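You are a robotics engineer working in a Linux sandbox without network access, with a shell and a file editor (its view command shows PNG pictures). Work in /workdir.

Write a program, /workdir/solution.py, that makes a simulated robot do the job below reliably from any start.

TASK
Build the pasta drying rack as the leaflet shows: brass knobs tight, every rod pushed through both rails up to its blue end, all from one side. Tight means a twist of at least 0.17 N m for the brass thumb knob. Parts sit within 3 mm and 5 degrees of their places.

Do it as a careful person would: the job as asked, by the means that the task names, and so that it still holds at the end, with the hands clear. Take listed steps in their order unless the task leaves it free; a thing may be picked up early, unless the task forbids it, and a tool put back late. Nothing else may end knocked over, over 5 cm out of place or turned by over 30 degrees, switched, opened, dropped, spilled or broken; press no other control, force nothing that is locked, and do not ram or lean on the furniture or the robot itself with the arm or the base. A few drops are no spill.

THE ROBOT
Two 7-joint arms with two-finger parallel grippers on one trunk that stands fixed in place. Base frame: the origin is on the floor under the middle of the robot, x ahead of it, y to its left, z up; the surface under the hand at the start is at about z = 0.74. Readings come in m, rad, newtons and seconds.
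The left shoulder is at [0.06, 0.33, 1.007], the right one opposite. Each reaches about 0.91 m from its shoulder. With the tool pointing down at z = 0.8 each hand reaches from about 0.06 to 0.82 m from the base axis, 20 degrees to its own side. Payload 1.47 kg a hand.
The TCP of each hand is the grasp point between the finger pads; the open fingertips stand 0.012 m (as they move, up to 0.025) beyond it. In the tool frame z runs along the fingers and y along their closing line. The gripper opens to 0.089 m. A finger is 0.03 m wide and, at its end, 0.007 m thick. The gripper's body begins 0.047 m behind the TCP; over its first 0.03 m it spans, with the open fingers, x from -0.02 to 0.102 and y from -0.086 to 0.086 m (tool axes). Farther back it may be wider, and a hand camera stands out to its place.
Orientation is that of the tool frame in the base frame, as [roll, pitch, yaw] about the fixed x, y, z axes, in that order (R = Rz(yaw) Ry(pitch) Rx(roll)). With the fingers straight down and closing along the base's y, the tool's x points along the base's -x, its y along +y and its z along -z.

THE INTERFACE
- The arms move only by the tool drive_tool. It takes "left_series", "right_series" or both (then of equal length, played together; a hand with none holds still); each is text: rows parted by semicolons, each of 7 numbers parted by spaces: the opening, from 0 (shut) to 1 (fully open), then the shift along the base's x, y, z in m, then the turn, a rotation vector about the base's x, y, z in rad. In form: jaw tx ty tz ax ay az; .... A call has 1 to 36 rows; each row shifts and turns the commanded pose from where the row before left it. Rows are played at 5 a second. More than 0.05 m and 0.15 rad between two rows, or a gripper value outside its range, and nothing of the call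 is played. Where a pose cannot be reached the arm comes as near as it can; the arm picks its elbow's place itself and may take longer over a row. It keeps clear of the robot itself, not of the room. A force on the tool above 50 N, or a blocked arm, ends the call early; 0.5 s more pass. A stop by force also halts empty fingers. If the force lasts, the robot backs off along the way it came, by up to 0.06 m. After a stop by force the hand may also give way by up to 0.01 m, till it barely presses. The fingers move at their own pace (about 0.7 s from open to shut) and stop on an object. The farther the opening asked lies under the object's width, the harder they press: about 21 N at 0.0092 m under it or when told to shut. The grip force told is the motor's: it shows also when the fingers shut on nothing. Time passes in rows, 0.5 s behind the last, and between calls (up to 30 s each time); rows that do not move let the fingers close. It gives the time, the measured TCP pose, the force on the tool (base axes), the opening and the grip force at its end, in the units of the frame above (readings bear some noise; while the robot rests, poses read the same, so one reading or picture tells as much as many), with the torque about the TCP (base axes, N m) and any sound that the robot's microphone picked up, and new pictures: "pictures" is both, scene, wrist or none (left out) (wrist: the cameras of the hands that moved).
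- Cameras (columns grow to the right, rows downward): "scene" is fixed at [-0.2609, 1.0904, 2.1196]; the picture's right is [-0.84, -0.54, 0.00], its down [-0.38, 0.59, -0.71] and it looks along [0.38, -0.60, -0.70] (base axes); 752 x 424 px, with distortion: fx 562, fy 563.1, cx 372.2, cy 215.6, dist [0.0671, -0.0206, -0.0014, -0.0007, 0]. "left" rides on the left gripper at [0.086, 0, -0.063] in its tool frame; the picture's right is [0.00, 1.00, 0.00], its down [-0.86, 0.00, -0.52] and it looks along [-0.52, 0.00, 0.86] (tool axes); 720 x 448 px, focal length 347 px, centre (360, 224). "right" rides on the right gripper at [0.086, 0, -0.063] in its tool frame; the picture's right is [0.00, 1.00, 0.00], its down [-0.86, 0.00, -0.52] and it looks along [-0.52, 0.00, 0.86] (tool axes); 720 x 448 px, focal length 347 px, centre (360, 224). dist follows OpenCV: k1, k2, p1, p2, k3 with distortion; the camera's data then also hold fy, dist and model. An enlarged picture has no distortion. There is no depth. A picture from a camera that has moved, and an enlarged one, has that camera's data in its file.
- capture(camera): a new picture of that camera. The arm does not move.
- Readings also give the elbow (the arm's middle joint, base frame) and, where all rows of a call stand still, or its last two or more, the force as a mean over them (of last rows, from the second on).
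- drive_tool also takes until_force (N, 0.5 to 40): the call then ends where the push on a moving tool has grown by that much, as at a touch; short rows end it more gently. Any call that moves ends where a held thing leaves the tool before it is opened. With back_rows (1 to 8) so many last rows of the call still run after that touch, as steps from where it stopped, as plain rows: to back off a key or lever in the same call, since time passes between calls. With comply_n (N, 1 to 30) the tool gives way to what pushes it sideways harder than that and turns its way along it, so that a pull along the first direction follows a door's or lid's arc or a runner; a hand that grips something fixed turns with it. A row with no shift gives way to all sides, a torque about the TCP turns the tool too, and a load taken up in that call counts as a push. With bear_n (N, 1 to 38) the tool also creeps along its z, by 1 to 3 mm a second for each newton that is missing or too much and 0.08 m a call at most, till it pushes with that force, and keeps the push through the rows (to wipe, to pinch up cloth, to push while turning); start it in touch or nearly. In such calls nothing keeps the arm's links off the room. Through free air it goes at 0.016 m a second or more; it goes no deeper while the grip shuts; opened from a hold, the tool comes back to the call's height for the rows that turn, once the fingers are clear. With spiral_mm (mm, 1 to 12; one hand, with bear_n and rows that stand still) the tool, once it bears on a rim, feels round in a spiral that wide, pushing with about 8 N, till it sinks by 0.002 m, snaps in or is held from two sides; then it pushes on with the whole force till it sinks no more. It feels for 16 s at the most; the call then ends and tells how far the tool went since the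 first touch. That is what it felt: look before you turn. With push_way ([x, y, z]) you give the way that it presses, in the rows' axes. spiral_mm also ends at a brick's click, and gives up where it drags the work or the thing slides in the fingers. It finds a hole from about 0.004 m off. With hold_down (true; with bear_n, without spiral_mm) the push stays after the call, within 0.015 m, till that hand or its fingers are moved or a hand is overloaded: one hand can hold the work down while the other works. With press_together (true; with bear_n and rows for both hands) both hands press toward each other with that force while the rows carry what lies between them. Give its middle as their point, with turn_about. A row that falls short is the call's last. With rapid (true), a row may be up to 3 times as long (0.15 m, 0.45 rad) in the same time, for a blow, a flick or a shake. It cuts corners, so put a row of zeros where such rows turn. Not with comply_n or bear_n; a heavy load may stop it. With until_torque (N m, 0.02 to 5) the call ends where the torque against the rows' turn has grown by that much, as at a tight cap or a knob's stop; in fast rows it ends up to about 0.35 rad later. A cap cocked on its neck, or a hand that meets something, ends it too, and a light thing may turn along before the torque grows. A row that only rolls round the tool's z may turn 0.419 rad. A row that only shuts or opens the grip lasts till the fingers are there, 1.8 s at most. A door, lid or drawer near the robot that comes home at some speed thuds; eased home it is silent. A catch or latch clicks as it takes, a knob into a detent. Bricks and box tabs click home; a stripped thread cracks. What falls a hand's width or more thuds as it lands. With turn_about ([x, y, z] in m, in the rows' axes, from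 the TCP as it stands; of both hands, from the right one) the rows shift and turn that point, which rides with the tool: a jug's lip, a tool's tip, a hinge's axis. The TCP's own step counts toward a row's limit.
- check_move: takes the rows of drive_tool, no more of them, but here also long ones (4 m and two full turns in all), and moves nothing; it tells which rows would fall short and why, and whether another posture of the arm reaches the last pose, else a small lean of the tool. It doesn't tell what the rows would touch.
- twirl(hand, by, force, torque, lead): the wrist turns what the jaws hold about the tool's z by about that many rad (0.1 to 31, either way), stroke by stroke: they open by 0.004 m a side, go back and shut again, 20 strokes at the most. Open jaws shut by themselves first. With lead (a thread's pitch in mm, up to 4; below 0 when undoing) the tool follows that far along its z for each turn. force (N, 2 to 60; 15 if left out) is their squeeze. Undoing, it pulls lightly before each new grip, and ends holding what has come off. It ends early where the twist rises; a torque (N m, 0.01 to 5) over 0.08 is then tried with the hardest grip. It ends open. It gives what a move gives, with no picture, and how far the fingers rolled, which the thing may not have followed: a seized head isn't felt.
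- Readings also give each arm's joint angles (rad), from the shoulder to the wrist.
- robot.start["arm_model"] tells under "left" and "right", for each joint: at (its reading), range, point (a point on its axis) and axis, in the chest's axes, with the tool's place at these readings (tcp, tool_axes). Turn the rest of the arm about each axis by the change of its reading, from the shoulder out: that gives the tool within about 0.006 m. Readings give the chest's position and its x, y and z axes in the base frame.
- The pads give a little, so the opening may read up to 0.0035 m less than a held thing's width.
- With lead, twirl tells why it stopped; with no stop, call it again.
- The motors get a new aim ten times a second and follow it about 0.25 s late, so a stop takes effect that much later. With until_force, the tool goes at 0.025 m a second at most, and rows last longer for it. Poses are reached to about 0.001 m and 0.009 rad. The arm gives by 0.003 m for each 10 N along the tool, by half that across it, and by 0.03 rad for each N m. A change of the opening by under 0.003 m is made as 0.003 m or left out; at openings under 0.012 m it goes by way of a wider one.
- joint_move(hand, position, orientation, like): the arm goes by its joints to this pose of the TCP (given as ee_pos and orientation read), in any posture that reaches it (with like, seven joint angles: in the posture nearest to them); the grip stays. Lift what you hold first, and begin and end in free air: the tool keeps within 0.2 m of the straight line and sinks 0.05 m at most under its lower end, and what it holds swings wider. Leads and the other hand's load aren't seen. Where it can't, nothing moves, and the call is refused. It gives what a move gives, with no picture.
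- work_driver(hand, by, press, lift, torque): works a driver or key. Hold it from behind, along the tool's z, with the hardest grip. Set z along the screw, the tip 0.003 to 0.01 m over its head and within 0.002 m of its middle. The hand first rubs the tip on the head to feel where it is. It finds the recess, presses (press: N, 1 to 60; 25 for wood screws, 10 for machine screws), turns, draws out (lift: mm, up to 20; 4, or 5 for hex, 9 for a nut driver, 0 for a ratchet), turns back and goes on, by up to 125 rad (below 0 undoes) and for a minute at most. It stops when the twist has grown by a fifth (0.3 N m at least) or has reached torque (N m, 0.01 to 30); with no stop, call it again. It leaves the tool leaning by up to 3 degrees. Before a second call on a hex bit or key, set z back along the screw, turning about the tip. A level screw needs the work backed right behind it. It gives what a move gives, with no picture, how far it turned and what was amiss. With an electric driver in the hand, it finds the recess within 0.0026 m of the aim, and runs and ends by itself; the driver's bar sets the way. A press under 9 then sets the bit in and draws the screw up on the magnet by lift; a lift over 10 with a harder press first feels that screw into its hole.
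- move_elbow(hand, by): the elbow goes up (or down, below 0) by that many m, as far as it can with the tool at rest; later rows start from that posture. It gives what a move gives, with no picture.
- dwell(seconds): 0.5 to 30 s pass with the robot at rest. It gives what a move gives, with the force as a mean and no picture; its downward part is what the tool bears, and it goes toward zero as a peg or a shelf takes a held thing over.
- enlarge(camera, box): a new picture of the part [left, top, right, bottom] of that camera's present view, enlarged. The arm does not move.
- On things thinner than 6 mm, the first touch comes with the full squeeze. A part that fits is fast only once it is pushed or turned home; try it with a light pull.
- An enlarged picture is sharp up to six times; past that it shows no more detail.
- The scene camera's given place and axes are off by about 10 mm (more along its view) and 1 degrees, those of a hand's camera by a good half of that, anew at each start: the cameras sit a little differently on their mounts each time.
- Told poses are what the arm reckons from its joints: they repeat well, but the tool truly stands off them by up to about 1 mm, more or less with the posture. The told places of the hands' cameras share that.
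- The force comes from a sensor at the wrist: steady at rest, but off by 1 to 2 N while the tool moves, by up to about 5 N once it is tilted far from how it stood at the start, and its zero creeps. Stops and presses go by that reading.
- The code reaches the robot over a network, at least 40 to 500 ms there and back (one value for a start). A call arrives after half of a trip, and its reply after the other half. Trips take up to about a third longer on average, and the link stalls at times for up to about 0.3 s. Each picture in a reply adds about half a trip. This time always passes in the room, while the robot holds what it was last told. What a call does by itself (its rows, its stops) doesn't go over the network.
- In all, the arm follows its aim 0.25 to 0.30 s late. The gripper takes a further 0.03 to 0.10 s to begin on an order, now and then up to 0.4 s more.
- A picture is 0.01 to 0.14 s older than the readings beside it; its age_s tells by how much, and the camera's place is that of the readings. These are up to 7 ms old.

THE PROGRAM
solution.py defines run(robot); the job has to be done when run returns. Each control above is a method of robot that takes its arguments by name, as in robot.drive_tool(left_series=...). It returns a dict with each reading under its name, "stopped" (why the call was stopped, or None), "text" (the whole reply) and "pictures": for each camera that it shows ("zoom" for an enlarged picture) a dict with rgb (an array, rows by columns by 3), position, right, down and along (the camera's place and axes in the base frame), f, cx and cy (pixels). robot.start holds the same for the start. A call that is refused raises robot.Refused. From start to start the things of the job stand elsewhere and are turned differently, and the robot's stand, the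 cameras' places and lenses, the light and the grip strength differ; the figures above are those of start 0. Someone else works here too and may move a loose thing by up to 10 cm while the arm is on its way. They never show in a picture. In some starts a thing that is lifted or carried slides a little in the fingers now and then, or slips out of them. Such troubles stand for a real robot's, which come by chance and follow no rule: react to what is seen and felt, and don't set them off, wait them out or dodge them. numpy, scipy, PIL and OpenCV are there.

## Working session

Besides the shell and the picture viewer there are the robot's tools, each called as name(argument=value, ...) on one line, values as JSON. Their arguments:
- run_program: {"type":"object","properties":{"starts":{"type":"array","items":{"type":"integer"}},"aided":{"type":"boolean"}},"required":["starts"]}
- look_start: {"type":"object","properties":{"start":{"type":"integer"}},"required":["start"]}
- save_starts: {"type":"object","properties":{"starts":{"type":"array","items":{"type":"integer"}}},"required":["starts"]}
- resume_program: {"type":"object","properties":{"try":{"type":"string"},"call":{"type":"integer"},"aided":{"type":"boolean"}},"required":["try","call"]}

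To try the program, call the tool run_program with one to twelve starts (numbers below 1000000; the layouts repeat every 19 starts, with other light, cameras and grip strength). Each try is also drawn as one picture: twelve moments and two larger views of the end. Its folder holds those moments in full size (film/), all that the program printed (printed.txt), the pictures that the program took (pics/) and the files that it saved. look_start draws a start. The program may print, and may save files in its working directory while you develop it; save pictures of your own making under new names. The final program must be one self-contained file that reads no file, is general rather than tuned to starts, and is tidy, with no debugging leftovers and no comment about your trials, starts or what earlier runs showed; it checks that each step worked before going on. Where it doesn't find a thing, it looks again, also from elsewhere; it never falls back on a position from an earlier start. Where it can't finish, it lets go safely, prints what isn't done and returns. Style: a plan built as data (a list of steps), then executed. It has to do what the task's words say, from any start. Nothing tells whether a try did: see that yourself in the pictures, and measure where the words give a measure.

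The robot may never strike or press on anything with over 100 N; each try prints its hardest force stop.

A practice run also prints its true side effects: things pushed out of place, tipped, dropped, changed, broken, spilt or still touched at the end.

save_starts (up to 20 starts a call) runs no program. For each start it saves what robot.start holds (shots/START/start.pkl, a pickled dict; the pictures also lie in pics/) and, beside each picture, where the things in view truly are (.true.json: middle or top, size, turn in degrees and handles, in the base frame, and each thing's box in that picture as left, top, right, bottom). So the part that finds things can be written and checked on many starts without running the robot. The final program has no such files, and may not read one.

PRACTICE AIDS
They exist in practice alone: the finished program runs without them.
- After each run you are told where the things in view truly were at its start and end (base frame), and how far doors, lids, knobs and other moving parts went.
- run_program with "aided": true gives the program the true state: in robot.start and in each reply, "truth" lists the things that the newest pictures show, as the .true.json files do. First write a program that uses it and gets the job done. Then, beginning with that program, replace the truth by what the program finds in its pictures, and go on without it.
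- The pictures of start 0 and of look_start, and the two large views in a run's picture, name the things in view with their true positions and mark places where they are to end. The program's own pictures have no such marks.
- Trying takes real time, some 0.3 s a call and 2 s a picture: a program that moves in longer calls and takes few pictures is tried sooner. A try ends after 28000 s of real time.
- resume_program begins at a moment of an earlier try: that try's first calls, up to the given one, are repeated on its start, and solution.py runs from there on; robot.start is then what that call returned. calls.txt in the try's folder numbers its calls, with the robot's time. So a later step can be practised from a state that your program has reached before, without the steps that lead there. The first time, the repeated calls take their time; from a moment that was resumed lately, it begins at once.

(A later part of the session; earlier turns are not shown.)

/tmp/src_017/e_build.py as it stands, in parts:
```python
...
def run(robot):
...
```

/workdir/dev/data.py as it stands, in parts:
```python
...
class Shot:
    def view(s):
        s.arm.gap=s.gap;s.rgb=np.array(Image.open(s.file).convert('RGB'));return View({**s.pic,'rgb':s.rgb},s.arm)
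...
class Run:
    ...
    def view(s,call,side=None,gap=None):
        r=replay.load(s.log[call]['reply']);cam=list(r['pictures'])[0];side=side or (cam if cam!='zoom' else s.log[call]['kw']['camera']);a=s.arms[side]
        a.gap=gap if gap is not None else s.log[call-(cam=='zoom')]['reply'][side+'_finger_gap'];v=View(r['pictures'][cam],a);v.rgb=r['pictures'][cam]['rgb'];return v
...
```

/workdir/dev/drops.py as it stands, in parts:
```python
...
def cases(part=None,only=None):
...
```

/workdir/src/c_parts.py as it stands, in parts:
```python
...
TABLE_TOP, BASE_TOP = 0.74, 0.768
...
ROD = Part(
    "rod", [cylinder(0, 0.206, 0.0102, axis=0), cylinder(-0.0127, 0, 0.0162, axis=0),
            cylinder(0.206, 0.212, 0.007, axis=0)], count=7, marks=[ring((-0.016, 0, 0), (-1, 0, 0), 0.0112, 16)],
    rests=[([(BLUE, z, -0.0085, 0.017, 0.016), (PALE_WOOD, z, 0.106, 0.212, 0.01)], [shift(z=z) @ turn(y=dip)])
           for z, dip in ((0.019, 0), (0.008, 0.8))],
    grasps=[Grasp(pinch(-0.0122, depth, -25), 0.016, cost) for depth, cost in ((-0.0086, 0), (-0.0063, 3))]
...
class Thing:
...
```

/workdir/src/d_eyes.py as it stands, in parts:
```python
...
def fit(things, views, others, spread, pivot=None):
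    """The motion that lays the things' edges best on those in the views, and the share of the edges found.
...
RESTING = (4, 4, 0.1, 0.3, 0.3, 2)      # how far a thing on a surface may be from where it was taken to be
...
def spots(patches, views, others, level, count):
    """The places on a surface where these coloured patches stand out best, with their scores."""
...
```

```bash
cd /workdir/dev && sleep 20; pkill -f q.py; cat /tmp/o1.txt | tail -n +17; cat > q.py <<'E'
from drops import *
import cProfile,pstats
c=next(cases('rod',['59_3']));V=[c.R.view(k) for k in c.survey];others=c.rack+c.fixtures+c.known
cProfile.run('spots(ROD.rests[0][0],V,others,TABLE_TOP,3)','/tmp/prof');pstats.Stats('/tmp/prof').sort_stats('tottime').print_stats(6)
t=Thing(ROD,c.known[0].pose)
cProfile.run('fit([t],V[:1],others[:-6],RESTING)','/tmp/prof');pstats.Stats('/tmp/prof').sort_stats('tottime').print_stats(6)
E
python3 q.py | grep -v '^$' | cut -c1-150; nproc; uptime
```

```text
Mon Dec 28 16:12:57 2026    /tmp/prof
         45317 function calls in 6.166 seconds
   Ordered by: internal time
   List reduced from 109 to 6 due to restriction <6>
   ncalls  tottime  percall  cumtime  percall filename:lineno(function)
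     4032    2.238    0.001    2.238    0.001 {method 'reduce' of 'numpy.ufunc' objects}
      288    1.638    0.006    1.638    0.006 {filter2D}
      800    1.397    0.002    3.518    0.004 /workdir/src/b_shapes.py:31(blocks)
       16    0.252    0.016    4.025    0.252 /workdir/src/d_eyes.py:65(shows)
      672    0.164    0.000    0.164    0.000 /workdir/src/a_geometry.py:40(place)
       32    0.071    0.002    0.136    0.004 /workdir/src/d_eyes.py:52(project)
Mon Dec 28 16:12:57 2026    /tmp/prof
         15588 function calls in 0.022 seconds
   Ordered by: internal time
   List reduced from 121 to 6 due to restriction <6>
   ncalls  tottime  percall  cumtime  percall filename:lineno(function)
        3    0.007    0.002    0.014    0.005 /workdir/src/b_shapes.py:15(edges)
     1434    0.002    0.000    0.002    0.000 {method 'reduce' of 'numpy.ufunc' objects}
     1017    0.002    0.000    0.006    0.000 /workdir/src/a_geometry.py:68(unit)
      117    0.002    0.000    0.003    0.000 /workdir/src/b_shapes.py:31(blocks)
        1    0.001    0.001    0.022    0.022 /workdir/src/d_eyes.py:158(fit)
2
 16:12:58 up 10:05,  0 users,  load average: 3.13, 4.19, 2.56
```

```bash
cd /workdir; wc -l src/*.py dev/*.py; cat build.sh; cat src/a_geometry.py src/b_arm.py
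```

```text
    96 src/a_geometry.py
   200 src/b_arm.py
    64 src/b_shapes.py
   186 src/c_parts.py
   279 src/d_eyes.py
   544 src/e_build.py
    91 src/z_dev.py
    27 dev/cal0.py
    36 dev/cal1.py
    83 dev/data.py
    26 dev/drops.py
    18 dev/e1.py
    35 dev/e2.py
    23 dev/e3.py
    30 dev/e4.py
    47 dev/e5.py
    21 dev/e6.py
    38 dev/e7.py
    80 dev/explib.py
    63 dev/fake.py
    19 dev/leaf.py
    14 dev/leaf2.py
    41 dev/meas.py
     6 dev/q.py
    32 dev/reach.py
    28 dev/replay.py
    19 dev/t10.py
    13 dev/t11.py
    13 dev/t12.py
    21 dev/t13.py
    11 dev/t14.py
    16 dev/t15.py
    11 dev/t16.py
    18 dev/t17.py
    32 dev/t18.py
    12 dev/t2.py
     6 dev/t20.py
    11 dev/t21.py
     9 dev/t22.py
    10 dev/t23.py
    14 dev/t24.py
    10 dev/t25.py
    15 dev/t26.py
    19 dev/t27.py
     8 dev/t28.py
    45 dev/t29.py
    11 dev/t3.py
    13 dev/t30.py
    11 dev/t31.py
    29 dev/t32.py
    22 dev/t33.py
     5 dev/t34.py
    16 dev/t35.py
     9 dev/t36.py
    11 dev/t37.py
    11 dev/t38.py
     3 dev/t39.py
    16 dev/t4.py
    15 dev/t40.py
    29 dev/t41.py
     9 dev/t5.py
    15 dev/t6.py
    19 dev/t7.py
    19 dev/t8.py
    15 dev/t9.py
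     9 dev/t_cal.py
    25 dev/t_col.py
    12 dev/t_col2.py
    16 dev/t_det.py
    20 dev/t_lens.py
    43 dev/v0.py
   108 dev/x_drop.py
  2951 total
#!/bin/bash
# ./build.sh [final]
cd /workdir/src
cat a_geometry.py b_arm.py b_shapes.py c_parts.py d_eyes.py e_build.py > ../solution.py
[ "$1" = final ] || cat z_dev.py >> ../solution.py
wc -l ../solution.py
"""Builds the pasta drying rack: legs, rails, brass knobs and rods, in the leaflet's order.

All poses are 4 x 4 matrices in the robot's base frame, lengths are in metres and angles in degrees.
"""
from contextlib import suppress
from dataclasses import dataclass
from functools import cache, cached_property, partial
from itertools import product

import cv2
import numpy as np
from scipy.spatial.transform import Rotation


# ---------------------------------------------------------------- poses

def frame(rotation, origin=(0, 0, 0)):
    pose = np.eye(4)
    pose[:3, :3], pose[:3, 3] = rotation, origin
    return pose


def shift(x=0.0, y=0.0, z=0.0):
    return frame(np.eye(3), (x, y, z))


def turn(x=0.0, y=0.0, z=0.0):
    return frame(cv2.Rodrigues(np.radians([x, y, z]))[0])


def nudge(six):
    """A small motion: a shift in millimetres and a rotation vector in degrees."""
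    return shift(*np.asarray(six[:3]) / 1000) @ turn(*six[3:6])


def inverse(pose):
    return frame(pose[:3, :3].T, -pose[:3, :3].T @ pose[:3, 3])


def place(pose, points):
    return np.asarray(points, float) @ pose[:3, :3].T + pose[:3, 3]


def origin(pose):
    return pose[:3, 3]


def heading(pose):
    return np.degrees(np.arctan2(pose[1, 0], pose[0, 0]))


def rotation_vector(pose):
    return Rotation.from_matrix(pose[:3, :3]).as_rotvec()


def distance(a, b):
    return np.linalg.norm(origin(a) - origin(b))


def angle(a, b):
    return np.degrees(np.linalg.norm(rotation_vector(inverse(a) @ b)))


def wrap(degrees):
    return (degrees + 180) % 360 - 180


def unit(vectors):
    return vectors / np.maximum(np.linalg.norm(vectors, axis=-1, keepdims=True), 1e-12)


def raised(pose, height):
    return shift(z=height - pose[2, 3]) @ pose


FINGERS_DOWN = turn(y=180)


def tool_pose(position, yaw, tilt=0.0):
    """Fingers down, the camera's side facing yaw + 180; a positive tilt swings the fingers toward that side."""
    return shift(*position) @ turn(z=yaw) @ turn(y=tilt) @ FINGERS_DOWN


def split_pose(pose):
    """A tool pose as position, lean from the vertical (a level rotation vector) and yaw."""
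    axis = np.cross((0, 0, -1), pose[:3, 2])
    lean = unit(axis) * np.degrees(np.arctan2(np.linalg.norm(axis), -pose[2, 2]))
    return origin(pose), lean, heading(turn(*-lean) @ pose @ FINGERS_DOWN)


class Mishap(Exception):
    """A step did not go as it should; the step is tried again."""


class Slip(Mishap):
    """A part has left the fingers."""

# ---------------------------------------------------------------- arms

FULL_OPENING = 0.0889
CAMERA_MOUNT = shift(0.086, 0, -0.063) @ turn(y=-31.2) @ turn(z=90)
FINGERTIP = 0.0235      # beyond the TCP, with the fingers nearly shut
TOUCH = 4.5             # N
WRIST_LENGTH, WRIST_OFFSET = 0.247, 0.076
EASY_STRETCH, GOOD_STRETCH, FULL_STRETCH = 0.60, 0.628, 0.643     # from the shoulder to the wrist
EASY_FOLD, FULL_FOLD = 0.22, 0.16
WORKING_POSTURE = [0.3, 0.0, 0.0, 1.8, 0.0, 1.5, 0.3]


class Arm:
    """One arm: keeps track of the commanded pose, turns poses into rows and takes pictures."""

    def __init__(self, robot, side):
        self.robot, self.side = robot, side
        self.sign = 1 if side == "left" else -1
        self.shoulder = np.array([0.06, 0.33 * self.sign, robot.start["chest position"][2]])
        self.rest = tool_pose((0.36, 0.42 * self.sign, 1.09), 180)
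        self.reply = robot.start
        self.mount = CAMERA_MOUNT
        self.table_chroma = None
        self.offsets = []
        self.first_view = self.view_from(robot.start["pictures"][side])
        self.aim = self.pose()
        self.opening = self.reading("finger_gap")
        self.load = None        # the thing in the fingers, in the tool frame

    def reading(self, name):
        return np.array(self.reply[f"{self.side}_{name}"])

    def pose(self):
        """The measured tool pose, freed of the readings' steady offset from the camera's data."""
        offset = np.median(self.offsets[-15:], axis=0)
        rotation = Rotation.from_rotvec(offset[3:]) * Rotation.from_euler("xyz", self.reading("orientation"))
        return frame(rotation.as_matrix(), self.reading("ee_pos") + offset[:3])

    def carried(self):
        return [Thing(self.load.part, self.pose() @ self.load.pose)] if self.load else []

    def view_from(self, picture):
        view = View(picture, self)
        told = frame(Rotation.from_euler("xyz", self.reading("orientation")).as_matrix())
        self.offsets.append(np.r_[origin(view.tool) - self.reading("ee_pos"),
                                  rotation_vector(view.tool @ inverse(told))])
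        return view

    # What the arm can reach.

    def bearing(self, position):
        x, y, _ = position - self.shoulder
        return np.degrees(np.arctan2(y, x))

    def facing(self, position, roll, tilt=0.0):
        return tool_pose(position, self.bearing(position) + 180 + roll, tilt)

    def roll(self, pose):
        """How far the last joint stands from the middle of its range."""
        position, _, yaw = split_pose(pose)
        return wrap(yaw - self.bearing(position) - 180)

    def wrist(self, pose):
        flange = place(pose, (0, 0, -WRIST_LENGTH))
        inward = self.shoulder - flange
        return flange + WRIST_OFFSET * unit(inward - (inward @ pose[:3, 2]) * pose[:3, 2])

    def stretch(self, pose):
        return np.linalg.norm(self.wrist(pose) - self.shoulder)

    def effort(self, pose):
        stretch = self.stretch(pose)
        if not FULL_FOLD < stretch < FULL_STRETCH or pose[2, 2] > 0.1 or abs(roll := self.roll(pose)) > 150:
            return np.inf
        strain = max(0, stretch - EASY_STRETCH, (EASY_FOLD - stretch) / 2)
        return (strain / 0.022) ** 2 + 0.5 * (roll / 90) ** 4 + stretch / 3

    def within_reach(self, pose):
        """The pose, moved toward the shoulder or away from it as far as is needed."""
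        for _ in range(100):
            way = np.sign(np.clip(self.stretch(pose), FULL_FOLD, GOOD_STRETCH) - self.stretch(pose))
            if not way:
                break
            pose = shift(*unit((origin(pose) - self.shoulder) * (1, 1, 0)) * 0.004 * way) @ pose
        return pose

    def body(self, poses, opening):
        """The middles and radii of the spheres that stand for hand, load and wrist at each of these poses."""
        spheres = np.vstack([hand_spheres(round(float(opening), 3)), *([part_spheres(self.load)] if self.load else [])])
        points = [np.vstack([place(pose, spheres[:, :3]), self.wrist(pose)]) for pose in poses]
        return np.array(points), np.r_[spheres[:, 3], 0.065]

    # Moving.

    def between(self, start, goal, step=0.048):
        """Poses from start to goal, one a row, that keep the last joint within its range."""
        (p0, lean0, _), (p1, lean1, _) = split_pose(start), split_pose(goal)
        yaw0, yaw1 = (self.bearing(origin(end)) + 180 + self.roll(end) for end in (start, goal))
        swing = np.hypot(yaw1 - yaw0, np.linalg.norm(lean1 - lean0))
        count = int(max(np.linalg.norm(p1 - p0) / step, swing / 7.5)) + 1
        return [shift(*p0 + s * (p1 - p0)) @ turn(*lean0 + s * (lean1 - lean0))
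                @ tool_pose((0, 0, 0), yaw0 + s * (yaw1 - yaw0)) for s in np.arange(1, count + 1) / count]

    def along(self, route, step):
        return [pose for ends in zip(route, route[1:]) for pose in self.between(*ends, step)]

    def take(self, reply, touch=False):
        """Takes in the reply to a move; tells whether an expected touch ended it."""
        self.reply = reply
        stopped = reply.get("stopped")
        if stopped or "out of reach" in reply["text"]:
            self.aim = self.pose()
        if self.load and self.reading("finger_gap") < 0.003 or "left the tool" in str(stopped):
            raise Slip("the part slipped out of the fingers")
        if "out of reach" in reply["text"]:
            raise Mishap(f"the {self.side} hand can't reach its aim")
        if stopped and not touch:
            raise Mishap(f"the {self.side} hand was stopped: {stopped}")
        return bool(stopped)

    def play(self, poses, openings=None, pictures="none", **options):
        """Plays one row for each pose; tells whether a touch ended the move."""
        openings, touch = openings or [self.opening] * len(poses), bool(options)
        for first in range(0, len(poses), 36):
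            rows = []
            for pose, self.opening in zip(poses[first:first + 36], openings[first:]):
                step = np.round(origin(pose) - origin(self.aim), 4)
                twist = np.round(rotation_vector(pose @ inverse(self.aim)), 3)
                self.aim = frame((turn(*np.degrees(twist)) @ self.aim)[:3, :3], origin(self.aim) + step)
                rows.append(" ".join(f"{v:.4f}" for v in (min(1, self.opening / FULL_OPENING), *step, *twist)))
            options[f"{self.side}_series"] = "; ".join(rows)
            reply = self.robot.drive_tool(pictures=pictures if first + 36 >= len(poses) else "none", **options)
            if self.take(reply, touch):
                return True
        return False

    def go(self, *route, step=0.048):
        poses, start = [], self.aim
        for goal in route:
            poses += self.between(start, goal, step) + [goal]
            start = goal
        self.play(poses[:-1])

    def feel(self, route, force):
        """Moves slowly along the route; tells whether it met that force on the way."""
        return self.play(self.along([self.aim, *route], 0.025), until_force=force)

    def push(self, pose, way, start, end):
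        """Moves from start to end before the pose, slowly near both, till a touch; gives how far short it stays."""
        shorts = [short for i, short in enumerate(np.linspace(start, end, 2 + int((start - end) / 0.002)))
                  if short > start - 0.011 or short < end + 0.028 or i % 10 == 0]
        self.feel([shift(*-short * way) @ pose for short in shorts], TOUCH)
        return (origin(pose) - origin(self.pose())) @ way

    def feel_for_hole(self):
        self.play([self.aim] * 2, bear_n=8, spiral_mm=4, push_way=[0, 0, -1])
        self.aim = self.pose()

    def back_off(self, length):
        self.go(self.within_reach(self.aim @ shift(z=-length)), step=0.025)

    def twirl(self, radians, torque):
        """Turns what lies between the fingers; tells whether it met that torque."""
        self.reply = self.robot.twirl(hand=self.side, by=radians, force=20, torque=torque, lead=THREAD_PITCH * 1000)
        self.aim, self.opening = self.pose(), self.reading("finger_gap")
        return "torque" in str(self.reply["stopped"])

    def set_fingers(self, opening):
        self.play([self.aim], [opening])

    def take_posture(self, pose):
        offset = np.median(self.offsets[-15:], axis=0)
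        rotation = Rotation.from_rotvec(-offset[3:]) * Rotation.from_matrix(pose[:3, :3])
        reply = self.robot.joint_move(hand=self.side, position=list(origin(pose) - offset[:3]),
                                      orientation=list(rotation.as_euler("xyz")), like=WORKING_POSTURE)
        self.aim = pose
        self.take(reply)

    # Looking.

    def look(self):
        self.play([self.aim] * 2, pictures="wrist")
        return self.view_from(self.reply["pictures"][self.side])

    def zoom(self, view, points, margin=12):
        """An enlarged picture of the part of the present view that shows these points."""
        pixels = view.project(points)
        half = np.maximum(np.ptp(pixels, axis=0) / 2 + margin, 40)
        middle = (pixels.min(axis=0) + pixels.max(axis=0)) / 2
        low, high = np.clip(middle - half, 0, view.size - 60), np.clip(middle + half, 60, view.size)
        reply = self.robot.enlarge(camera=self.side, box=[int(v) for v in (*low, *high)])
        return View(reply["pictures"]["zoom"], self)

    def viewpoint(self, target, reach, attitude, row=170):
        """The tool pose, turned like attitude, that shows the target from that far in that row of the picture."""
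        rotation = frame(attitude[:3, :3])
        seen_at = place(rotation @ self.mount, unit(np.array([0, row - 224, 347.0])) * reach)
        return self.within_reach(shift(*np.asarray(target) - seen_at) @ rotation)
```

```bash
cd /workdir; cat src/b_shapes.py src/c_parts.py
```

```text
# ---------------------------------------------------------------- shapes

class Solid:
    """A box or, with more sides, a cylinder about the given axis that fills that box."""

    def __init__(self, middle, size, axis=2, sides=4):
        self.middle, self.half, self.sharp = np.array(middle, float), np.array(size) / 2, sides == 4
        self.along, first, second = np.roll(np.eye(3), -axis, axis=0)
        angles = np.arange(sides) * 2 * np.pi / sides
        self.normals = np.outer(np.cos(angles), first) + np.outer(np.sin(angles), second)
        self.slabs = np.vstack([self.along, self.normals[:sides // 2]])

    def edges(self):
        """Points along the edges: position, direction, the normals of the two faces, and whether the edge is sharp."""
        end, lines = self.along * self.half, []
        pairs = self.normals + np.roll(self.normals, 1, axis=0)
        corners = self.half * (pairs if self.sharp else unit(pairs))
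        for i, normal in enumerate(self.normals):
            corner, following = corners[i], corners[(i + 1) % len(corners)]
            lines += [(corner - end, corner + end, self.normals[i - 1], normal)]
            lines += [(corner + s * end, following + s * end, s * self.along, normal) for s in (-1, 1)]
        rows = []
        for a, b, one, other in lines:
            count = 1 + int(min(np.linalg.norm(b - a) / 0.0035, 6 + np.linalg.norm(b - a) / 0.008))
            rows += [(*self.middle + a + (b - a) * (i + 1) / (count + 1), *unit(b - a), *one, *other, self.sharp)
                     for i in range(count)]
        return np.array(rows)

    def blocks(self, eye, points, margin):
        """Which sight lines from the eye to the points pass through it, grown by the margin."""
        half = np.linalg.norm(self.slabs * self.half, axis=1) + margin
        start, way = self.slabs @ (eye - self.middle), (points - eye) @ self.slabs.T + 1e-9
        low, high = (-half - start) / way, (half - start) / way
        enters, leaves = np.minimum(low, high).max(axis=-1), np.maximum(low, high).min(axis=-1)
        return (enters < np.minimum(leaves, 1)) & (leaves > 0)

    def gap(self, points):
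        return np.linalg.norm(np.maximum(np.abs(points - self.middle) - self.half, 0), axis=-1)


def cylinder(start, end, diameter, axis=2):
    along = np.eye(3)[axis]
    size = along * (end - start) + (1 - along) * diameter
    return Solid(along * (start + end) / 2, size, axis, sides=24 if diameter > 0.008 else 12)


def ring(middle, normal, diameter, count=10):
    """A circle on a face, in the form of Solid.edges."""
    angles = np.arange(count) * 2 * np.pi / count
    outward = np.outer(np.cos(angles), np.roll(normal, 1)) + np.outer(np.sin(angles), np.roll(normal, 2))
    return np.array([(*middle + way * diameter / 2, *np.cross(normal, way), *normal, *normal, True) for way in outward])


def stripe(start, end, normal, count=4):
    """A straight edge on a face, in the form of Solid.edges."""
    points = np.linspace(start, end, count + 2)[1:-1]
    return np.array([(*point, *unit(np.subtract(end, start)), *normal, *normal, True) for point in points])


def square(middle, side):
    corners = middle + side / 2 * np.array([(1, 1, 0), (1, -1, 0), (-1, -1, 0), (-1, 1, 0)])
    return np.vstack([stripe(corners[i - 1], corners[i], (0, 0, 1)) for i in range(4)])

# ---------------------------------------------------------------- the parts

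def pinch(x, z, tilt, yaw=0):
    """The pose of a tilted tool with the lowest corner of its nearly shut fingers at (x, 0, z)."""
    return tool_pose((x, 0, z), yaw, tilt) @ shift(x=np.copysign(0.015, tilt), z=-FINGERTIP)


def rim_pinch(z, tilt):
    """The more a hand leans, the nearer to the low corner of its fingertips it holds a knob."""
    return pinch(np.copysign(max(0.006, 0.015 - 0.0004 * abs(tilt)) - 0.004 * (abs(tilt) > 50), tilt), z, tilt)


# Colours as lowest hue, highest hue, least saturation and deepest crease of shadow.
GREEN, BRASS, BLUE = (-170, -108, 0.1, 9), (-105, -68, 0.36, 9), (70, 170, 0.3, 9)
PALE_WOOD, LIT_WOOD, RED_WOOD = (-100, -46, 0.16, 9), (-100, -46, 0.16, 0.08), (-46, -5, 0.2, 9)


@dataclass(eq=False)
class Grasp:
    pose: np.ndarray            # of the tool, in the part's frame
    width: float
    cost: float
    mounts: bool = True         # or serves only to lay the part down another way


@dataclass(eq=False, repr=False)
class Part:
    name: str
    solids: list
    marks: list = ()
    count: int = 1
    rests: list = ()            # (patches seen from above: colour, height, x, length, width; poses that look so)
    grasps: list = ()
    turns: list = ()            # turns under which it looks the same
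    standoff: float = 0.04      # from where the hand looks at it to where it grips
    slide: tuple = ()           # how it may shift in the fingers: level and down in mm, and its pitch
    tip: tuple = (0, 0, 0)      # the end that goes ahead
    tail: tuple = (0, 0, 0)     # where it is pressed home
    way: tuple = (0, 0, -1)     # in which it goes home
    hover: tuple = ()           # from its seat to where it is lined up
    entry: float = 0.0          # from the first touch to its seat
    leave: float = 0.0          # how far before its seat the fingers leave it, to press on its tail
    search: list = ()           # how its aim is varied, try by try
    slack: float = 0.005        # how far short of its seat it may seem when it is home

    @cached_property
    def edges(self):
        return np.vstack([solid.edges() for solid in self.solids] + list(self.marks))


TABLE_TOP, BASE_TOP = 0.74, 0.768
SOCKET_X, SOCKET_Y, ROD_PITCH = 0.128, 0.085, 0.032
CORNERS = [(1, -1), (1, 1), (-1, -1), (-1, 1)]
THREAD_LENGTH, THREAD_PITCH = 0.0058, 0.001     # what is left to screw once a knob sits on its stud

BASE = Part("base", [Solid((0, 0, -0.014), (0.30, 0.22, 0.028))],
            marks=[square((x * SOCKET_X, y * SOCKET_Y, 0), 0.0145) for x, y in CORNERS],
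            rests=[([(PALE_WOOD, 0.028, 0, 0.30, 0.22)], [shift(z=0.028)])])
STAND = Part("leg stand", [Solid((0, 0, 0.012), (0.24, 0.028, 0.024))])
CRADLE = Part("rod cradle", [Solid((0, y, 0.0085), (0.28, 0.013, 0.017)) for y in (-0.068, 0.068)])


def around(step):
    return step * np.array([(0, 0), (0, 0), (0, 1), (0, -1), (1, 0), (-1, 0), (1, 1), (-1, -1)])


LYING = shift(0.07, 0, 0.009) @ turn(y=90)
LEG = Part(
    "leg", [Solid((0, 0, -0.0625), (0.0177, 0.0177, 0.125)), Solid((0, 0, -0.134), (0.014, 0.014, 0.018)),
            cylinder(0, 0.036, 0.0058)], count=4, marks=[ring((0, 0, 0.037), (0, 0, 1), 0.0043)],
    rests=[([(PALE_WOOD, z, 0, 0.018, 0.018) for z in (0.05, 0.095, 0.14)], [shift(z=0.149)]),
           ([(LIT_WOOD, 0.016, 0, 0.14, 0.018)], [LYING, turn(z=180) @ LYING])],
    grasps=[Grasp(tool_pose((0, 0, -0.005), 0, tilt), 0.018, tilt / 15) for tilt in range(0, 50, 10)]
    + [Grasp(inverse(LYING) @ pinch(0.02, 0.002, tilt, yaw), 0.018, 5, mounts=tilt < 0 if yaw else tilt > 45)
       for yaw in (0, 180) for tilt in (-35, -25, 0, 30, 50, 60)],
    turns=[turn(z=a) for a in range(0, 360, 90)], standoff=0.075, slide=(1, 10, 2),
    tip=(0, 0, -0.135), tail=(0, 0, 0.037), hover=(0, 0, 0.058), entry=0.018,
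    search=[shift(x, y) for x, y in around(0.002)])

RAIL = Part(
    "rail", [Solid((0, 0, 0), (0.286, 0.01785, 0.026))], count=2,
    marks=[ring((x, 0, s * 0.013), (0, 0, s), 0.0084) for x in (-0.128, 0.128) for s in (-1, 1)]
    + [ring((i * 0.032, s * 0.009, 0), (0, s, 0), 0.012) for i in range(-3, 4) for s in (-1, 1)],
    rests=[([(RED_WOOD, 0.026, 0, 0.286, 0.018)], [shift(z=0.013)]),
           ([(RED_WOOD, 0.018, 0, 0.286, 0.026)], [shift(z=0.009) @ turn(x=90)])],
    grasps=[Grasp(pinch(x + 0.015 - 0.0004 * tilt, -0.009, tilt), 0.018, tilt / 15 + abs(x) / 0.02)
            for x in (0, -0.015, 0.015, -0.03, 0.03) for tilt in (0, 10, 20, 30)]
    + [Grasp(turn(x=side) @ pinch(0.015 - 0.0004 * tilt, -0.007, tilt), 0.026, 6 + tilt / 15)
       for side in (-90, 90) for tilt in (0, 25)],
    turns=[turn(z=a) for a in (0, 180)], standoff=0.05, slide=(0.1, 5, 3),
    tip=(-0.128, 0, 0), tail=(0, 0, 0.013), hover=(0, 0, 0.067), entry=0.037,
    search=[shift(x, y) for x, y in around(0.0023)])

ON_RIM, FLIPPED = shift(0.007, 0, 0.012) @ turn(y=90), turn(y=180)
KNOB = Part(
    "knob", [cylinder(-0.0098, -0.0008, 0.024), cylinder(-0.014, -0.0098, 0.012)], count=4,
    marks=[ring((0, 0, 0), (0, 0, 1), 0.0226, 24), ring((0, 0, 0), (0, 0, 1), 0.008),
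           ring((0, 0, -0.014), (0, 0, -1), 0.008)],
    rests=[([(BRASS, 0.012, 0, 0.022, 0.022)], [shift(z=0.014), ON_RIM, FLIPPED])],
    grasps=[Grasp(rim_pinch(-0.011, tilt), 0.024, abs(tilt) / 10, mounts=tilt >= 0)
            for tilt in (-35, -20, 0, 10, 20, 30, 40, 55)]
    + [Grasp(FLIPPED @ rim_pinch(0.0015, tilt), 0.024, 6, mounts=False) for tilt in (-35, -20, 0, 30, 45)]
    + [Grasp(inverse(ON_RIM) @ pinch(0.017, 0.0015, -25, 180), 0.024, 6),
       Grasp(inverse(ON_RIM) @ turn(z=90) @ pinch(0.015, 0.003, 0), 0.014, 6, mounts=False),
       Grasp(FLIPPED @ pinch(-0.002, 0.0015, 65), 0.024, 6, mounts=False)],
    turns=[turn(z=a) for a in range(0, 360, 15)], slide=(0.7, 4, 4),
    tip=(0, 0, -0.01), hover=(0.016, 0, 0.028), entry=0.0055, slack=0.0026,
    search=[shift(x, y) for x, y in around(0.0013)])

ROD = Part(
    "rod", [cylinder(0, 0.206, 0.0102, axis=0), cylinder(-0.0127, 0, 0.0162, axis=0),
            cylinder(0.206, 0.212, 0.007, axis=0)], count=7, marks=[ring((-0.016, 0, 0), (-1, 0, 0), 0.0112, 16)],
    rests=[([(BLUE, z, -0.0085, 0.017, 0.016), (PALE_WOOD, z, 0.106, 0.212, 0.01)], [shift(z=z) @ turn(y=dip)])
           for z, dip in ((0.019, 0), (0.008, 0.8))],
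    grasps=[Grasp(pinch(-0.0122, depth, -25), 0.016, cost) for depth, cost in ((-0.0086, 0), (-0.0063, 3))]
    + [Grasp(pinch(0.095, -0.0048, tilt, yaw), 0.01, 5, mounts=False) for tilt in (0, 30) for yaw in (0, 180)],
    turns=[turn(x=a) for a in (-30, -15, 0, 15, 30)], standoff=0.05, slide=(1, 3, 3),
    tip=(0.2, 0, 0), tail=(-0.016, 0, 0), way=(1, 0, 0), hover=(-0.232, 0.016, 0.005), entry=0.212, leave=0.022,
    slack=0.008, search=[turn(y=y - 0.25, z=z) for y, z in around(0.9)])


def seat(part, slot):
    """Where a part belongs, in the frame of the base's top."""
    if part is RAIL:
        return shift(0, slot * SOCKET_Y, 0.138)
    if part is ROD:
        return shift(slot * ROD_PITCH, -SOCKET_Y - 0.009, 0.138) @ turn(z=90)
    return shift(slot[0] * SOCKET_X, slot[1] * SOCKET_Y, 0.125 if part is LEG else 0.165)


@dataclass(eq=False)
class Thing:
    part: Part
    pose: np.ndarray

    def middle(self):
        return place(self.pose, self.part.solids[0].middle)


TABLE = Thing(Part("table", [Solid((0, 0, -0.05), (3, 3, 0.1))]), shift(z=TABLE_TOP))


def shortfall(thing, goal):
    """How far a thing still has to go along its way home."""
    return -place(inverse(goal), origin(thing.pose)) @ thing.part.way


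def holder(part, things):
    """The stand or the cradle, under the row of things that it holds."""
    row = np.array(sorted(tuple(thing.middle()) for thing in things))
    x, y, _ = row[-1] - row[0]
    return Thing(part, shift(*row.mean(axis=0)[:2], TABLE_TOP) @ turn(z=np.degrees(np.arctan2(y, x))))


@cache
def hand_spheres(opening):
    """The gripper and its camera as spheres (x, y, z, radius) in the tool frame."""
    spheres = [(0, 0, z, 0.048) for z in (-0.125, -0.17, -0.215, -0.26)]
    spheres += [(0.089, 0, -0.083, 0.021), (0.055, 0, -0.11, 0.018), (-0.04, 0, -0.1, 0.02)]
    for s in (-1, 1):
        finger = [(x, y, z, 0.0035) for x in (-0.012, -0.004, 0.004, 0.012) for y, z in ((0.0035, 0.02), (0.0095, 0.009))]
        finger += [(x, 0.0063, z, 0.0063) for x in (-0.009, 0, 0.009) for z in (0.006, -0.005, -0.016)]
        finger += [(0, 0.013, -0.031, 0.013), (0, 0.028, -0.044, 0.011), (0, 0.042, -0.053, 0.011)]
        spheres += [(x, s * (opening / 2 + y), z, radius) for x, y, z, radius in finger] + [(0, s * 0.025, -0.074, 0.027)]
    return np.array(spheres)


def part_spheres(thing):
    spheres = []
    for solid in thing.part.solids:
        half = solid.half
        line = np.outer(np.linspace(-1, 1, 2 + int(half.max() / 0.0075)), (half == half.max()) * (half - half.min()))
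        spheres += [(*point, half.min()) for point in place(thing.pose, solid.middle + line)]
    return np.array(spheres)


def clearance(points, radii, things):
    """The least distance of each set of spheres from these things."""
    least = np.full(points.shape[:-2], np.inf)
    for thing in things:
        local = place(inverse(thing.pose), points)
        for solid in thing.part.solids:
            least = np.minimum(least, (solid.gap(local) - radii).min(axis=-1))
    return least
```

```bash
cd /workdir; cat src/d_eyes.py
```

```text
# ---------------------------------------------------------------- seeing

def fingers(opening):
    """The two fingers at that opening, in the tool frame."""
    tip = np.interp(opening, (0.03, 0.06, 0.089), (FINGERTIP, 0.0205, 0.012))
    return Part("fingers", [Solid((0, s * (opening + thick) / 2, tip - start - 0.04), (0.03, thick, 0.08))
                            for s in (-1, 1) for start, thick in ((0, 0.007), (0.0115, 0.0125), (0.045, 0.03))])


# The outline of the wide open fingers, as a hand's camera sees it.
PADS = Part("pads", [], marks=[
    stripe(np.multiply(start, (1, side, 1)), np.multiply(end, (1, side, 1)), (0.6, 0, -0.8), 6)
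    for side in (-1, 1) for start, end in [((-0.012, 0.0445, 0.0106), (0.012, 0.0445, 0.0106)),
                                           ((-0.0146, 0.0445, -0.016), (-0.0146, 0.0445, 0.008)),
                                           ((0.015, 0.0465, 0.0104), (0.015, 0.0525, 0.0104)),
                                           ((0.015, 0.0519, -0.003), (0.015, 0.0519, 0.011))]])


class View:
    """A picture of a hand's camera, with the tool pose at which it was taken."""

    def __init__(self, picture, arm):
        self.arm, self.focus = arm, picture["f"]
        self.image = cv2.GaussianBlur(picture["rgb"].astype(np.float32), (0, 0), 0.7)
        self.size = np.array(self.image.shape[1::-1])
        self.centre = np.array([picture["cx"], picture["cy"]]) - 0.5
        axes = Rotation.from_matrix(np.array([picture[k] for k in ("right", "down", "along")]).T).as_matrix()
        self.tool = frame(axes, picture["position"]) @ inverse(CAMERA_MOUNT)
        self.fingers = Thing(fingers(arm.reading("finger_gap")), self.tool)

    @property
    def camera(self):
        return self.tool @ self.arm.mount

    @cached_property
    def tint(self):
        """Hue and saturation of each pixel, balanced by the table's green."""
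        red, green, blue = np.log(self.image + 6).transpose(2, 0, 1)
        chroma = np.dstack([red - green, blue - green])
        if self.arm.table_chroma is None:
            self.arm.table_chroma = np.median(chroma[(chroma < (-0.06, -0.04)).all(axis=-1) & (green > 4)], axis=0)
        x, y = (chroma - self.arm.table_chroma - 0.17).transpose(2, 0, 1)
        return np.degrees(np.arctan2(y, x)), np.hypot(x, y) * (red + blue > 6)

    def mask(self, colour):
        (hue, saturation), (lowest, highest, palest, deepest) = self.tint, colour
        crease = cv2.morphologyEx(np.log(self.image[..., 1] + 6), cv2.MORPH_BLACKHAT, np.ones((11, 11)))
        return np.float32((hue > lowest) & (hue < highest) & (saturation > palest) & (crease < deepest))

    def project(self, points):
        local = place(inverse(self.camera), points)
        return local[..., :2] / np.maximum(local[..., 2:], 1e-3) * self.focus + self.centre

    def rays(self, pixels):
        """The sight lines through these pixels, in the camera's frame."""
        return np.concatenate([(pixels - self.centre) / self.focus, np.ones_like(pixels[..., :1])], axis=-1)

    def hides(self, thing, points, margin):
        local = inverse(thing.pose)
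        eye, points = place(local, origin(self.camera)), place(local, points)
        return np.any([solid.blocks(eye, points, margin) for solid in thing.part.solids], axis=0)

    def shows(self, points, others):
        pixels = self.project(points)
        shown = ((pixels > 3) & (pixels < self.size - 4)).all(axis=-1)
        for thing in others:
            shown[shown] = ~self.hides(thing, points[shown], 0.0015)
        return shown

    def edges_of(self, thing, others):
        """Points and directions of those edges of the thing that should stand out in this picture."""
        edges = thing.part.edges
        sight = unit(place(inverse(thing.pose), origin(self.camera)) - edges[:, :3])
        facing = np.sort([(sight * edges[:, i:i + 3]).sum(axis=1) for i in (6, 9)], axis=0)
        edges = edges[(facing[1] > 0) & (facing[0] <= 0) | (facing[0] > 0.2) & (edges[:, 12] > 0)]
        points = place(thing.pose, edges[:, :3])
        shown = self.shows(points, others + [self.fingers] * (thing.part is not PADS))
        shown &= ~self.hides(thing, points, -0.0003) & (points[:, 2] > TABLE_TOP + 0.004)
        return np.hstack([points, edges[:, 3:6] @ thing.pose[:3, :3].T])[shown]


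def sample(image, pixels):
    return cv2.remap(image, pixels.astype(np.float32), None, cv2.INTER_LINEAR, borderMode=cv2.BORDER_REPLICATE)


class Outline:
    """The edges that some things should show in a view."""

    def __init__(self, view, things, others):
        edges = np.vstack([view.edges_of(thing, [t for t in (*things, *others) if t is not thing]) for thing in things])
        self.view, self.points, self.pixels = view, edges[:, :3], view.project(edges[:, :3])
        self.along = unit(view.project(self.points + 1e-4 * edges[:, 3:]) - self.pixels)
        self.across = self.along[:, ::-1] * (1, -1)
        self.scale = view.focus / np.linalg.norm(self.points - origin(view.camera), axis=1)

    def contrast(self, pixels, width):
        """The change of colour across the edges, were they at these pixels (one row of pixels for each case)."""
        apart = np.maximum(width * self.scale, 1)[:, None]
        change = sum(s * sample(self.view.image, pixels + apart * (s * self.across + t * self.along))
                     for s, t in product((-1, 1), (-0.6, 0.6)))
        return np.linalg.norm(change, axis=-1) / 2

    def merits(self, motions, width):
        """How well the edges would lie after each of these motions."""
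        points = self.points @ motions[:, :3, :3].transpose(0, 2, 1) + motions[:, None, :3, 3]
        return np.tanh(self.contrast(self.view.project(points), width) / 15).sum(axis=1)

    def seek(self, reach):
        """Finds each edge within reach: the plane through the camera in which it is seen, and how clear it is."""
        span, steps = np.maximum(reach * self.scale, 2), np.linspace(-1, 1, 25)
        contrast = self.contrast(self.pixels + np.outer(steps, span)[..., None] * self.across, reach / 12)
        peaks = (contrast[1:-1] >= contrast[:-2]) & (contrast[1:-1] > contrast[2:])
        best = np.argmax(peaks * np.sqrt(contrast[1:-1]) * np.exp(-0.7 * steps[1:-1, None] ** 2), axis=0)
        before, top, after = np.take_along_axis(contrast, best + np.arange(3)[:, None], axis=0)
        offset = steps[best + 1] + np.clip((after - before) / (2 * top - before - after + 1e-6), -1, 1) / 24
        found = self.pixels + (span * offset)[:, None] * self.across
        planes = unit(np.cross(self.view.rays(found), self.view.rays(found + self.along)))
        return planes, np.tanh(np.maximum(top - 3, 0) / 12) * peaks.any(axis=0)


def outlines(views, things, others):
    return [outline for outline in (Outline(view, things, others) for view in views) if len(outline.points)]


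def refine(sights, others, guess, spread, reaches):
    """Improves the guess until the edges of moved things lie on those seen; gives the share that were found.

    Each sight is a view, some things in it, and their motion as a function of the guess.
    """
    def misses(guess):
        return np.concatenate([(place(to_camera @ motion(guess), points) * plane).sum(axis=1)
                               for motion, to_camera, points, plane in seen])

    for reach in reaches:
        seen, clearness = [], []
        for view, things, motion in sights:
            now = motion(guess)
            for line in outlines([view], [Thing(thing.part, now @ thing.pose) for thing in things], others):
                planes, clear = line.seek(reach)
                seen.append((motion, inverse(view.camera), place(inverse(now), line.points), planes))
                clearness = np.r_[clearness, clear]
        if len(clearness) < 12:
            return 0.0, guess
        for _ in range(4):
            miss = misses(guess)
            slopes = np.array([misses(guess + 0.01 * step) - miss for step in np.eye(len(guess))]).T / 0.01
            weights = clearness / (1 + (miss / (0.2 * reach)) ** 2) / (0.25 * reach) ** 2
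            guess = guess - np.linalg.solve(slopes.T @ (slopes * weights[:, None]) + np.diag(np.power(spread, -2.0)),
                                            slopes.T @ (miss * weights) + guess / np.square(spread))
    return np.mean(clearness * np.exp(-(misses(guess) / 0.0008) ** 2)), guess


SCATTER = np.random.default_rng(0).normal(size=(3000, 6)) * np.linspace(0, 1.6, 3000)[:, None]


def fit(things, views, others, spread, pivot=None):
    """The motion that lays the things' edges best on those in the views, and the share of the edges found.

    It is sought among nudges of the given spread in the pivot's frame, by a scatter that narrows round by round.
    """
    pivot = shift(*origin(things[0].pose)) if pivot is None else pivot
    lines, guesses = outlines(views, things, others), np.zeros(6)
    for size, width in ((1, 0.001), (0.3, 0.0007), (0.1, 0.0004)):
        width = max(width, size * np.median(spread[:3]) / 5000)
        guesses = np.resize(guesses, SCATTER.shape) + SCATTER * spread * size
        nudges = np.tile(np.eye(4), (len(guesses), 1, 1))
        nudges[:, :3, :3] = Rotation.from_rotvec(guesses[:, 3:], degrees=True).as_matrix()
        nudges[:, :3, 3] = guesses[:, :3] / 1000
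        merits = sum(line.merits(pivot @ nudges @ inverse(pivot), width) for line in lines)
        guesses = guesses[np.argsort(0.3 * ((guesses / spread) ** 2).sum(axis=1) - merits)[:60]]
    sights = [(view, things, lambda six: pivot @ nudge(six) @ inverse(pivot)) for view in views]
    results = [refine(sights, others, guess, spread, (0.002, 0.0014, 0.001)) for guess in (np.zeros(6), guesses[0])]
    share, guess = max(results, key=lambda result: result[0])
    return pivot @ nudge(guess) @ inverse(pivot), share


TOOL_ERROR = (0.5, 0.5, 0.5, 0.07, 0.07, 0.07)      # of a told pose, in mm and degrees
FOUND = 0.55        # the share of its edges by which a thing counts as seen


def locate(things, views, others, spread, pivot=None):
    """Moves the things, as one, to where the views show them; tells whether they do show them."""
    motion, share = fit(things, views, others, spread, pivot)
    for thing in things if share > FOUND else ():
        thing.pose = motion @ thing.pose
    return share > FOUND


def calibrate(arm, base, views):
    """Corrects the mount of the arm's camera, and the base's pose, by the base and the open fingers in these views.

    The guess holds a nudge of the mount, one of the base, and one for the error of each view's tool pose.
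    """
    def remounted(view, guess):
        return view.camera @ inverse(view.tool @ CAMERA_MOUNT @ nudge(guess))

    def moved(view, index, guess):
        misplaced = view.tool @ nudge(guess[12 + 6 * index:]) @ inverse(view.tool)
        return remounted(view, guess) @ misplaced @ base.pose @ nudge(guess[6:]) @ inverse(base.pose)

    spread = np.r_[10, 10, 10, 1, 1, 1, 20, 20, 0.5, 0.1, 0.1, 20, np.tile(TOOL_ERROR, len(views))]
    sights = [(view, [base], partial(moved, view, index)) for index, view in enumerate(views)]
    pads = [(view, [Thing(PADS, view.tool)], partial(remounted, view)) for view in views]
    guess = np.zeros(len(spread))
    for more, reaches in (([], (0.04, 0.03, 0.02, 0.014, 0.008, 0.004, 0.002)), (pads, (0.003, 0.002, 0.0015, 0.001))):
        share, guess = refine(sights + more, [], guess, spread, reaches)
        arm.mount = CAMERA_MOUNT @ nudge(guess)
    base.pose = base.pose @ nudge(guess[6:])
    return share


CELL = 0.003
GRID = np.stack(np.meshgrid(np.arange(0.2, 1.0, CELL), np.arange(-0.7, 0.8, CELL), 0.0), axis=-1)[:, :, 0]
RESTING = (4, 4, 0.1, 0.3, 0.3, 2)      # how far a thing on a surface may be from where it was taken to be


def overhead(views, colour, level, others):
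    """A map of a level plane: the share of the views that show the colour there, leaving out known things."""
    points, coloured, seen = GRID + (0, 0, level), 0, 0.2
    for view in views:
        eye = origin(view.camera)
        behind = eye + (points - eye) * (eye[2] - TABLE_TOP - 0.01) / (eye[2] - level)
        shown = view.shows(behind, [view.fingers, *others])
        coloured, seen = coloured + shown * sample(view.mask(colour), view.project(points)), seen + shown
    return np.float32(coloured / seen)


def bare_table(views, others):
    """A map of how far around each cell the table is bare."""
    return cv2.distanceTransform(np.uint8(overhead(views, GREEN, TABLE_TOP, others) > 0.5), cv2.DIST_L2, 5) * CELL


def stands_out(image, yaw, x, length, width):
    """How far a turned rectangle, x ahead of each cell of a map, exceeds its surroundings."""
    radius = int((abs(x) + np.hypot(length, width) / 2 + 0.012) / CELL)
    steps = np.arange(-radius, radius + 1) * CELL
    beyond = np.abs(np.dstack(np.meshgrid(steps, steps)) @ turn(z=yaw)[:2, :2] - (x, 0)) - (length / 2, width / 2)
    inside, wider = (np.clip((more - beyond) / CELL + 0.5, 0, 1).prod(axis=-1) for more in (0, 0.008))
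    kernel = inside / inside.sum() - 0.7 * (wider - inside) / (wider - inside).sum()
    return cv2.filter2D(image, -1, np.float32(kernel), borderType=cv2.BORDER_CONSTANT)


def spots(patches, views, others, level, count):
    """The places on a surface where these coloured patches stand out best, with their scores."""
    maps = [overhead(views, colour, level + height, others) for colour, height, *_ in patches]
    oblong = any(length > width for *_, length, width in patches)
    best, best_yaw = np.zeros((2, *GRID.shape[:2]))
    for yaw in np.arange(-90, 270 if len(patches) > 1 else 90, 2.5) if oblong else [0]:
        score = np.min([stands_out(image, yaw, *patch[2:]) for image, patch in zip(maps, patches)], axis=0)
        best_yaw[score > best], best = yaw, np.maximum(best, score)
    peaks = np.argwhere((best > 0.25) & (best == cv2.dilate(best, np.ones((9, 9)))))
    peaks = sorted(map(tuple, peaks), key=lambda cell: -best[cell])[:count]
    return [(best[cell], shift(*GRID[cell][:2], level) @ turn(z=best_yaw[cell])) for cell in peaks]


def overlaps(thing, others):
    spheres = part_spheres(thing)
    spheres = spheres[spheres[:, 3] == thing.part.solids[0].half.min()]
    return clearance(spheres[:, :3], spheres[:, 3], others) < -0.004


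def find(part, views, others, count, level=TABLE_TOP):
    """Up to count things of that kind at rest on a surface: spotted by colour, confirmed by their edges."""
    rated = []
    for rank, (patches, poses) in enumerate(part.rests if count else ()):
        for (score, spot), pose in product(spots(patches, views, others, level, count + 3), poses):
            thing = Thing(part, spot @ pose)
            lines = outlines(views, [thing], others)
            if lines and not overlaps(thing, others):
                lines = sorted(lines, key=lambda line: -line.scale.sum())[:2]
                motions, shares = zip(*(fit([thing], [line.view], others, RESTING) for line in lines))
                rated.append((score + np.mean(shares) - 0.1 * rank, Thing(part, motions[np.argmax(shares)] @ thing.pose)))
    found = []
    for rating, thing in sorted(rated, key=lambda pair: -pair[0]):
        if rating > 0.85 and not overlaps(thing, found):
            found.append(thing)
    return found[:count]
```

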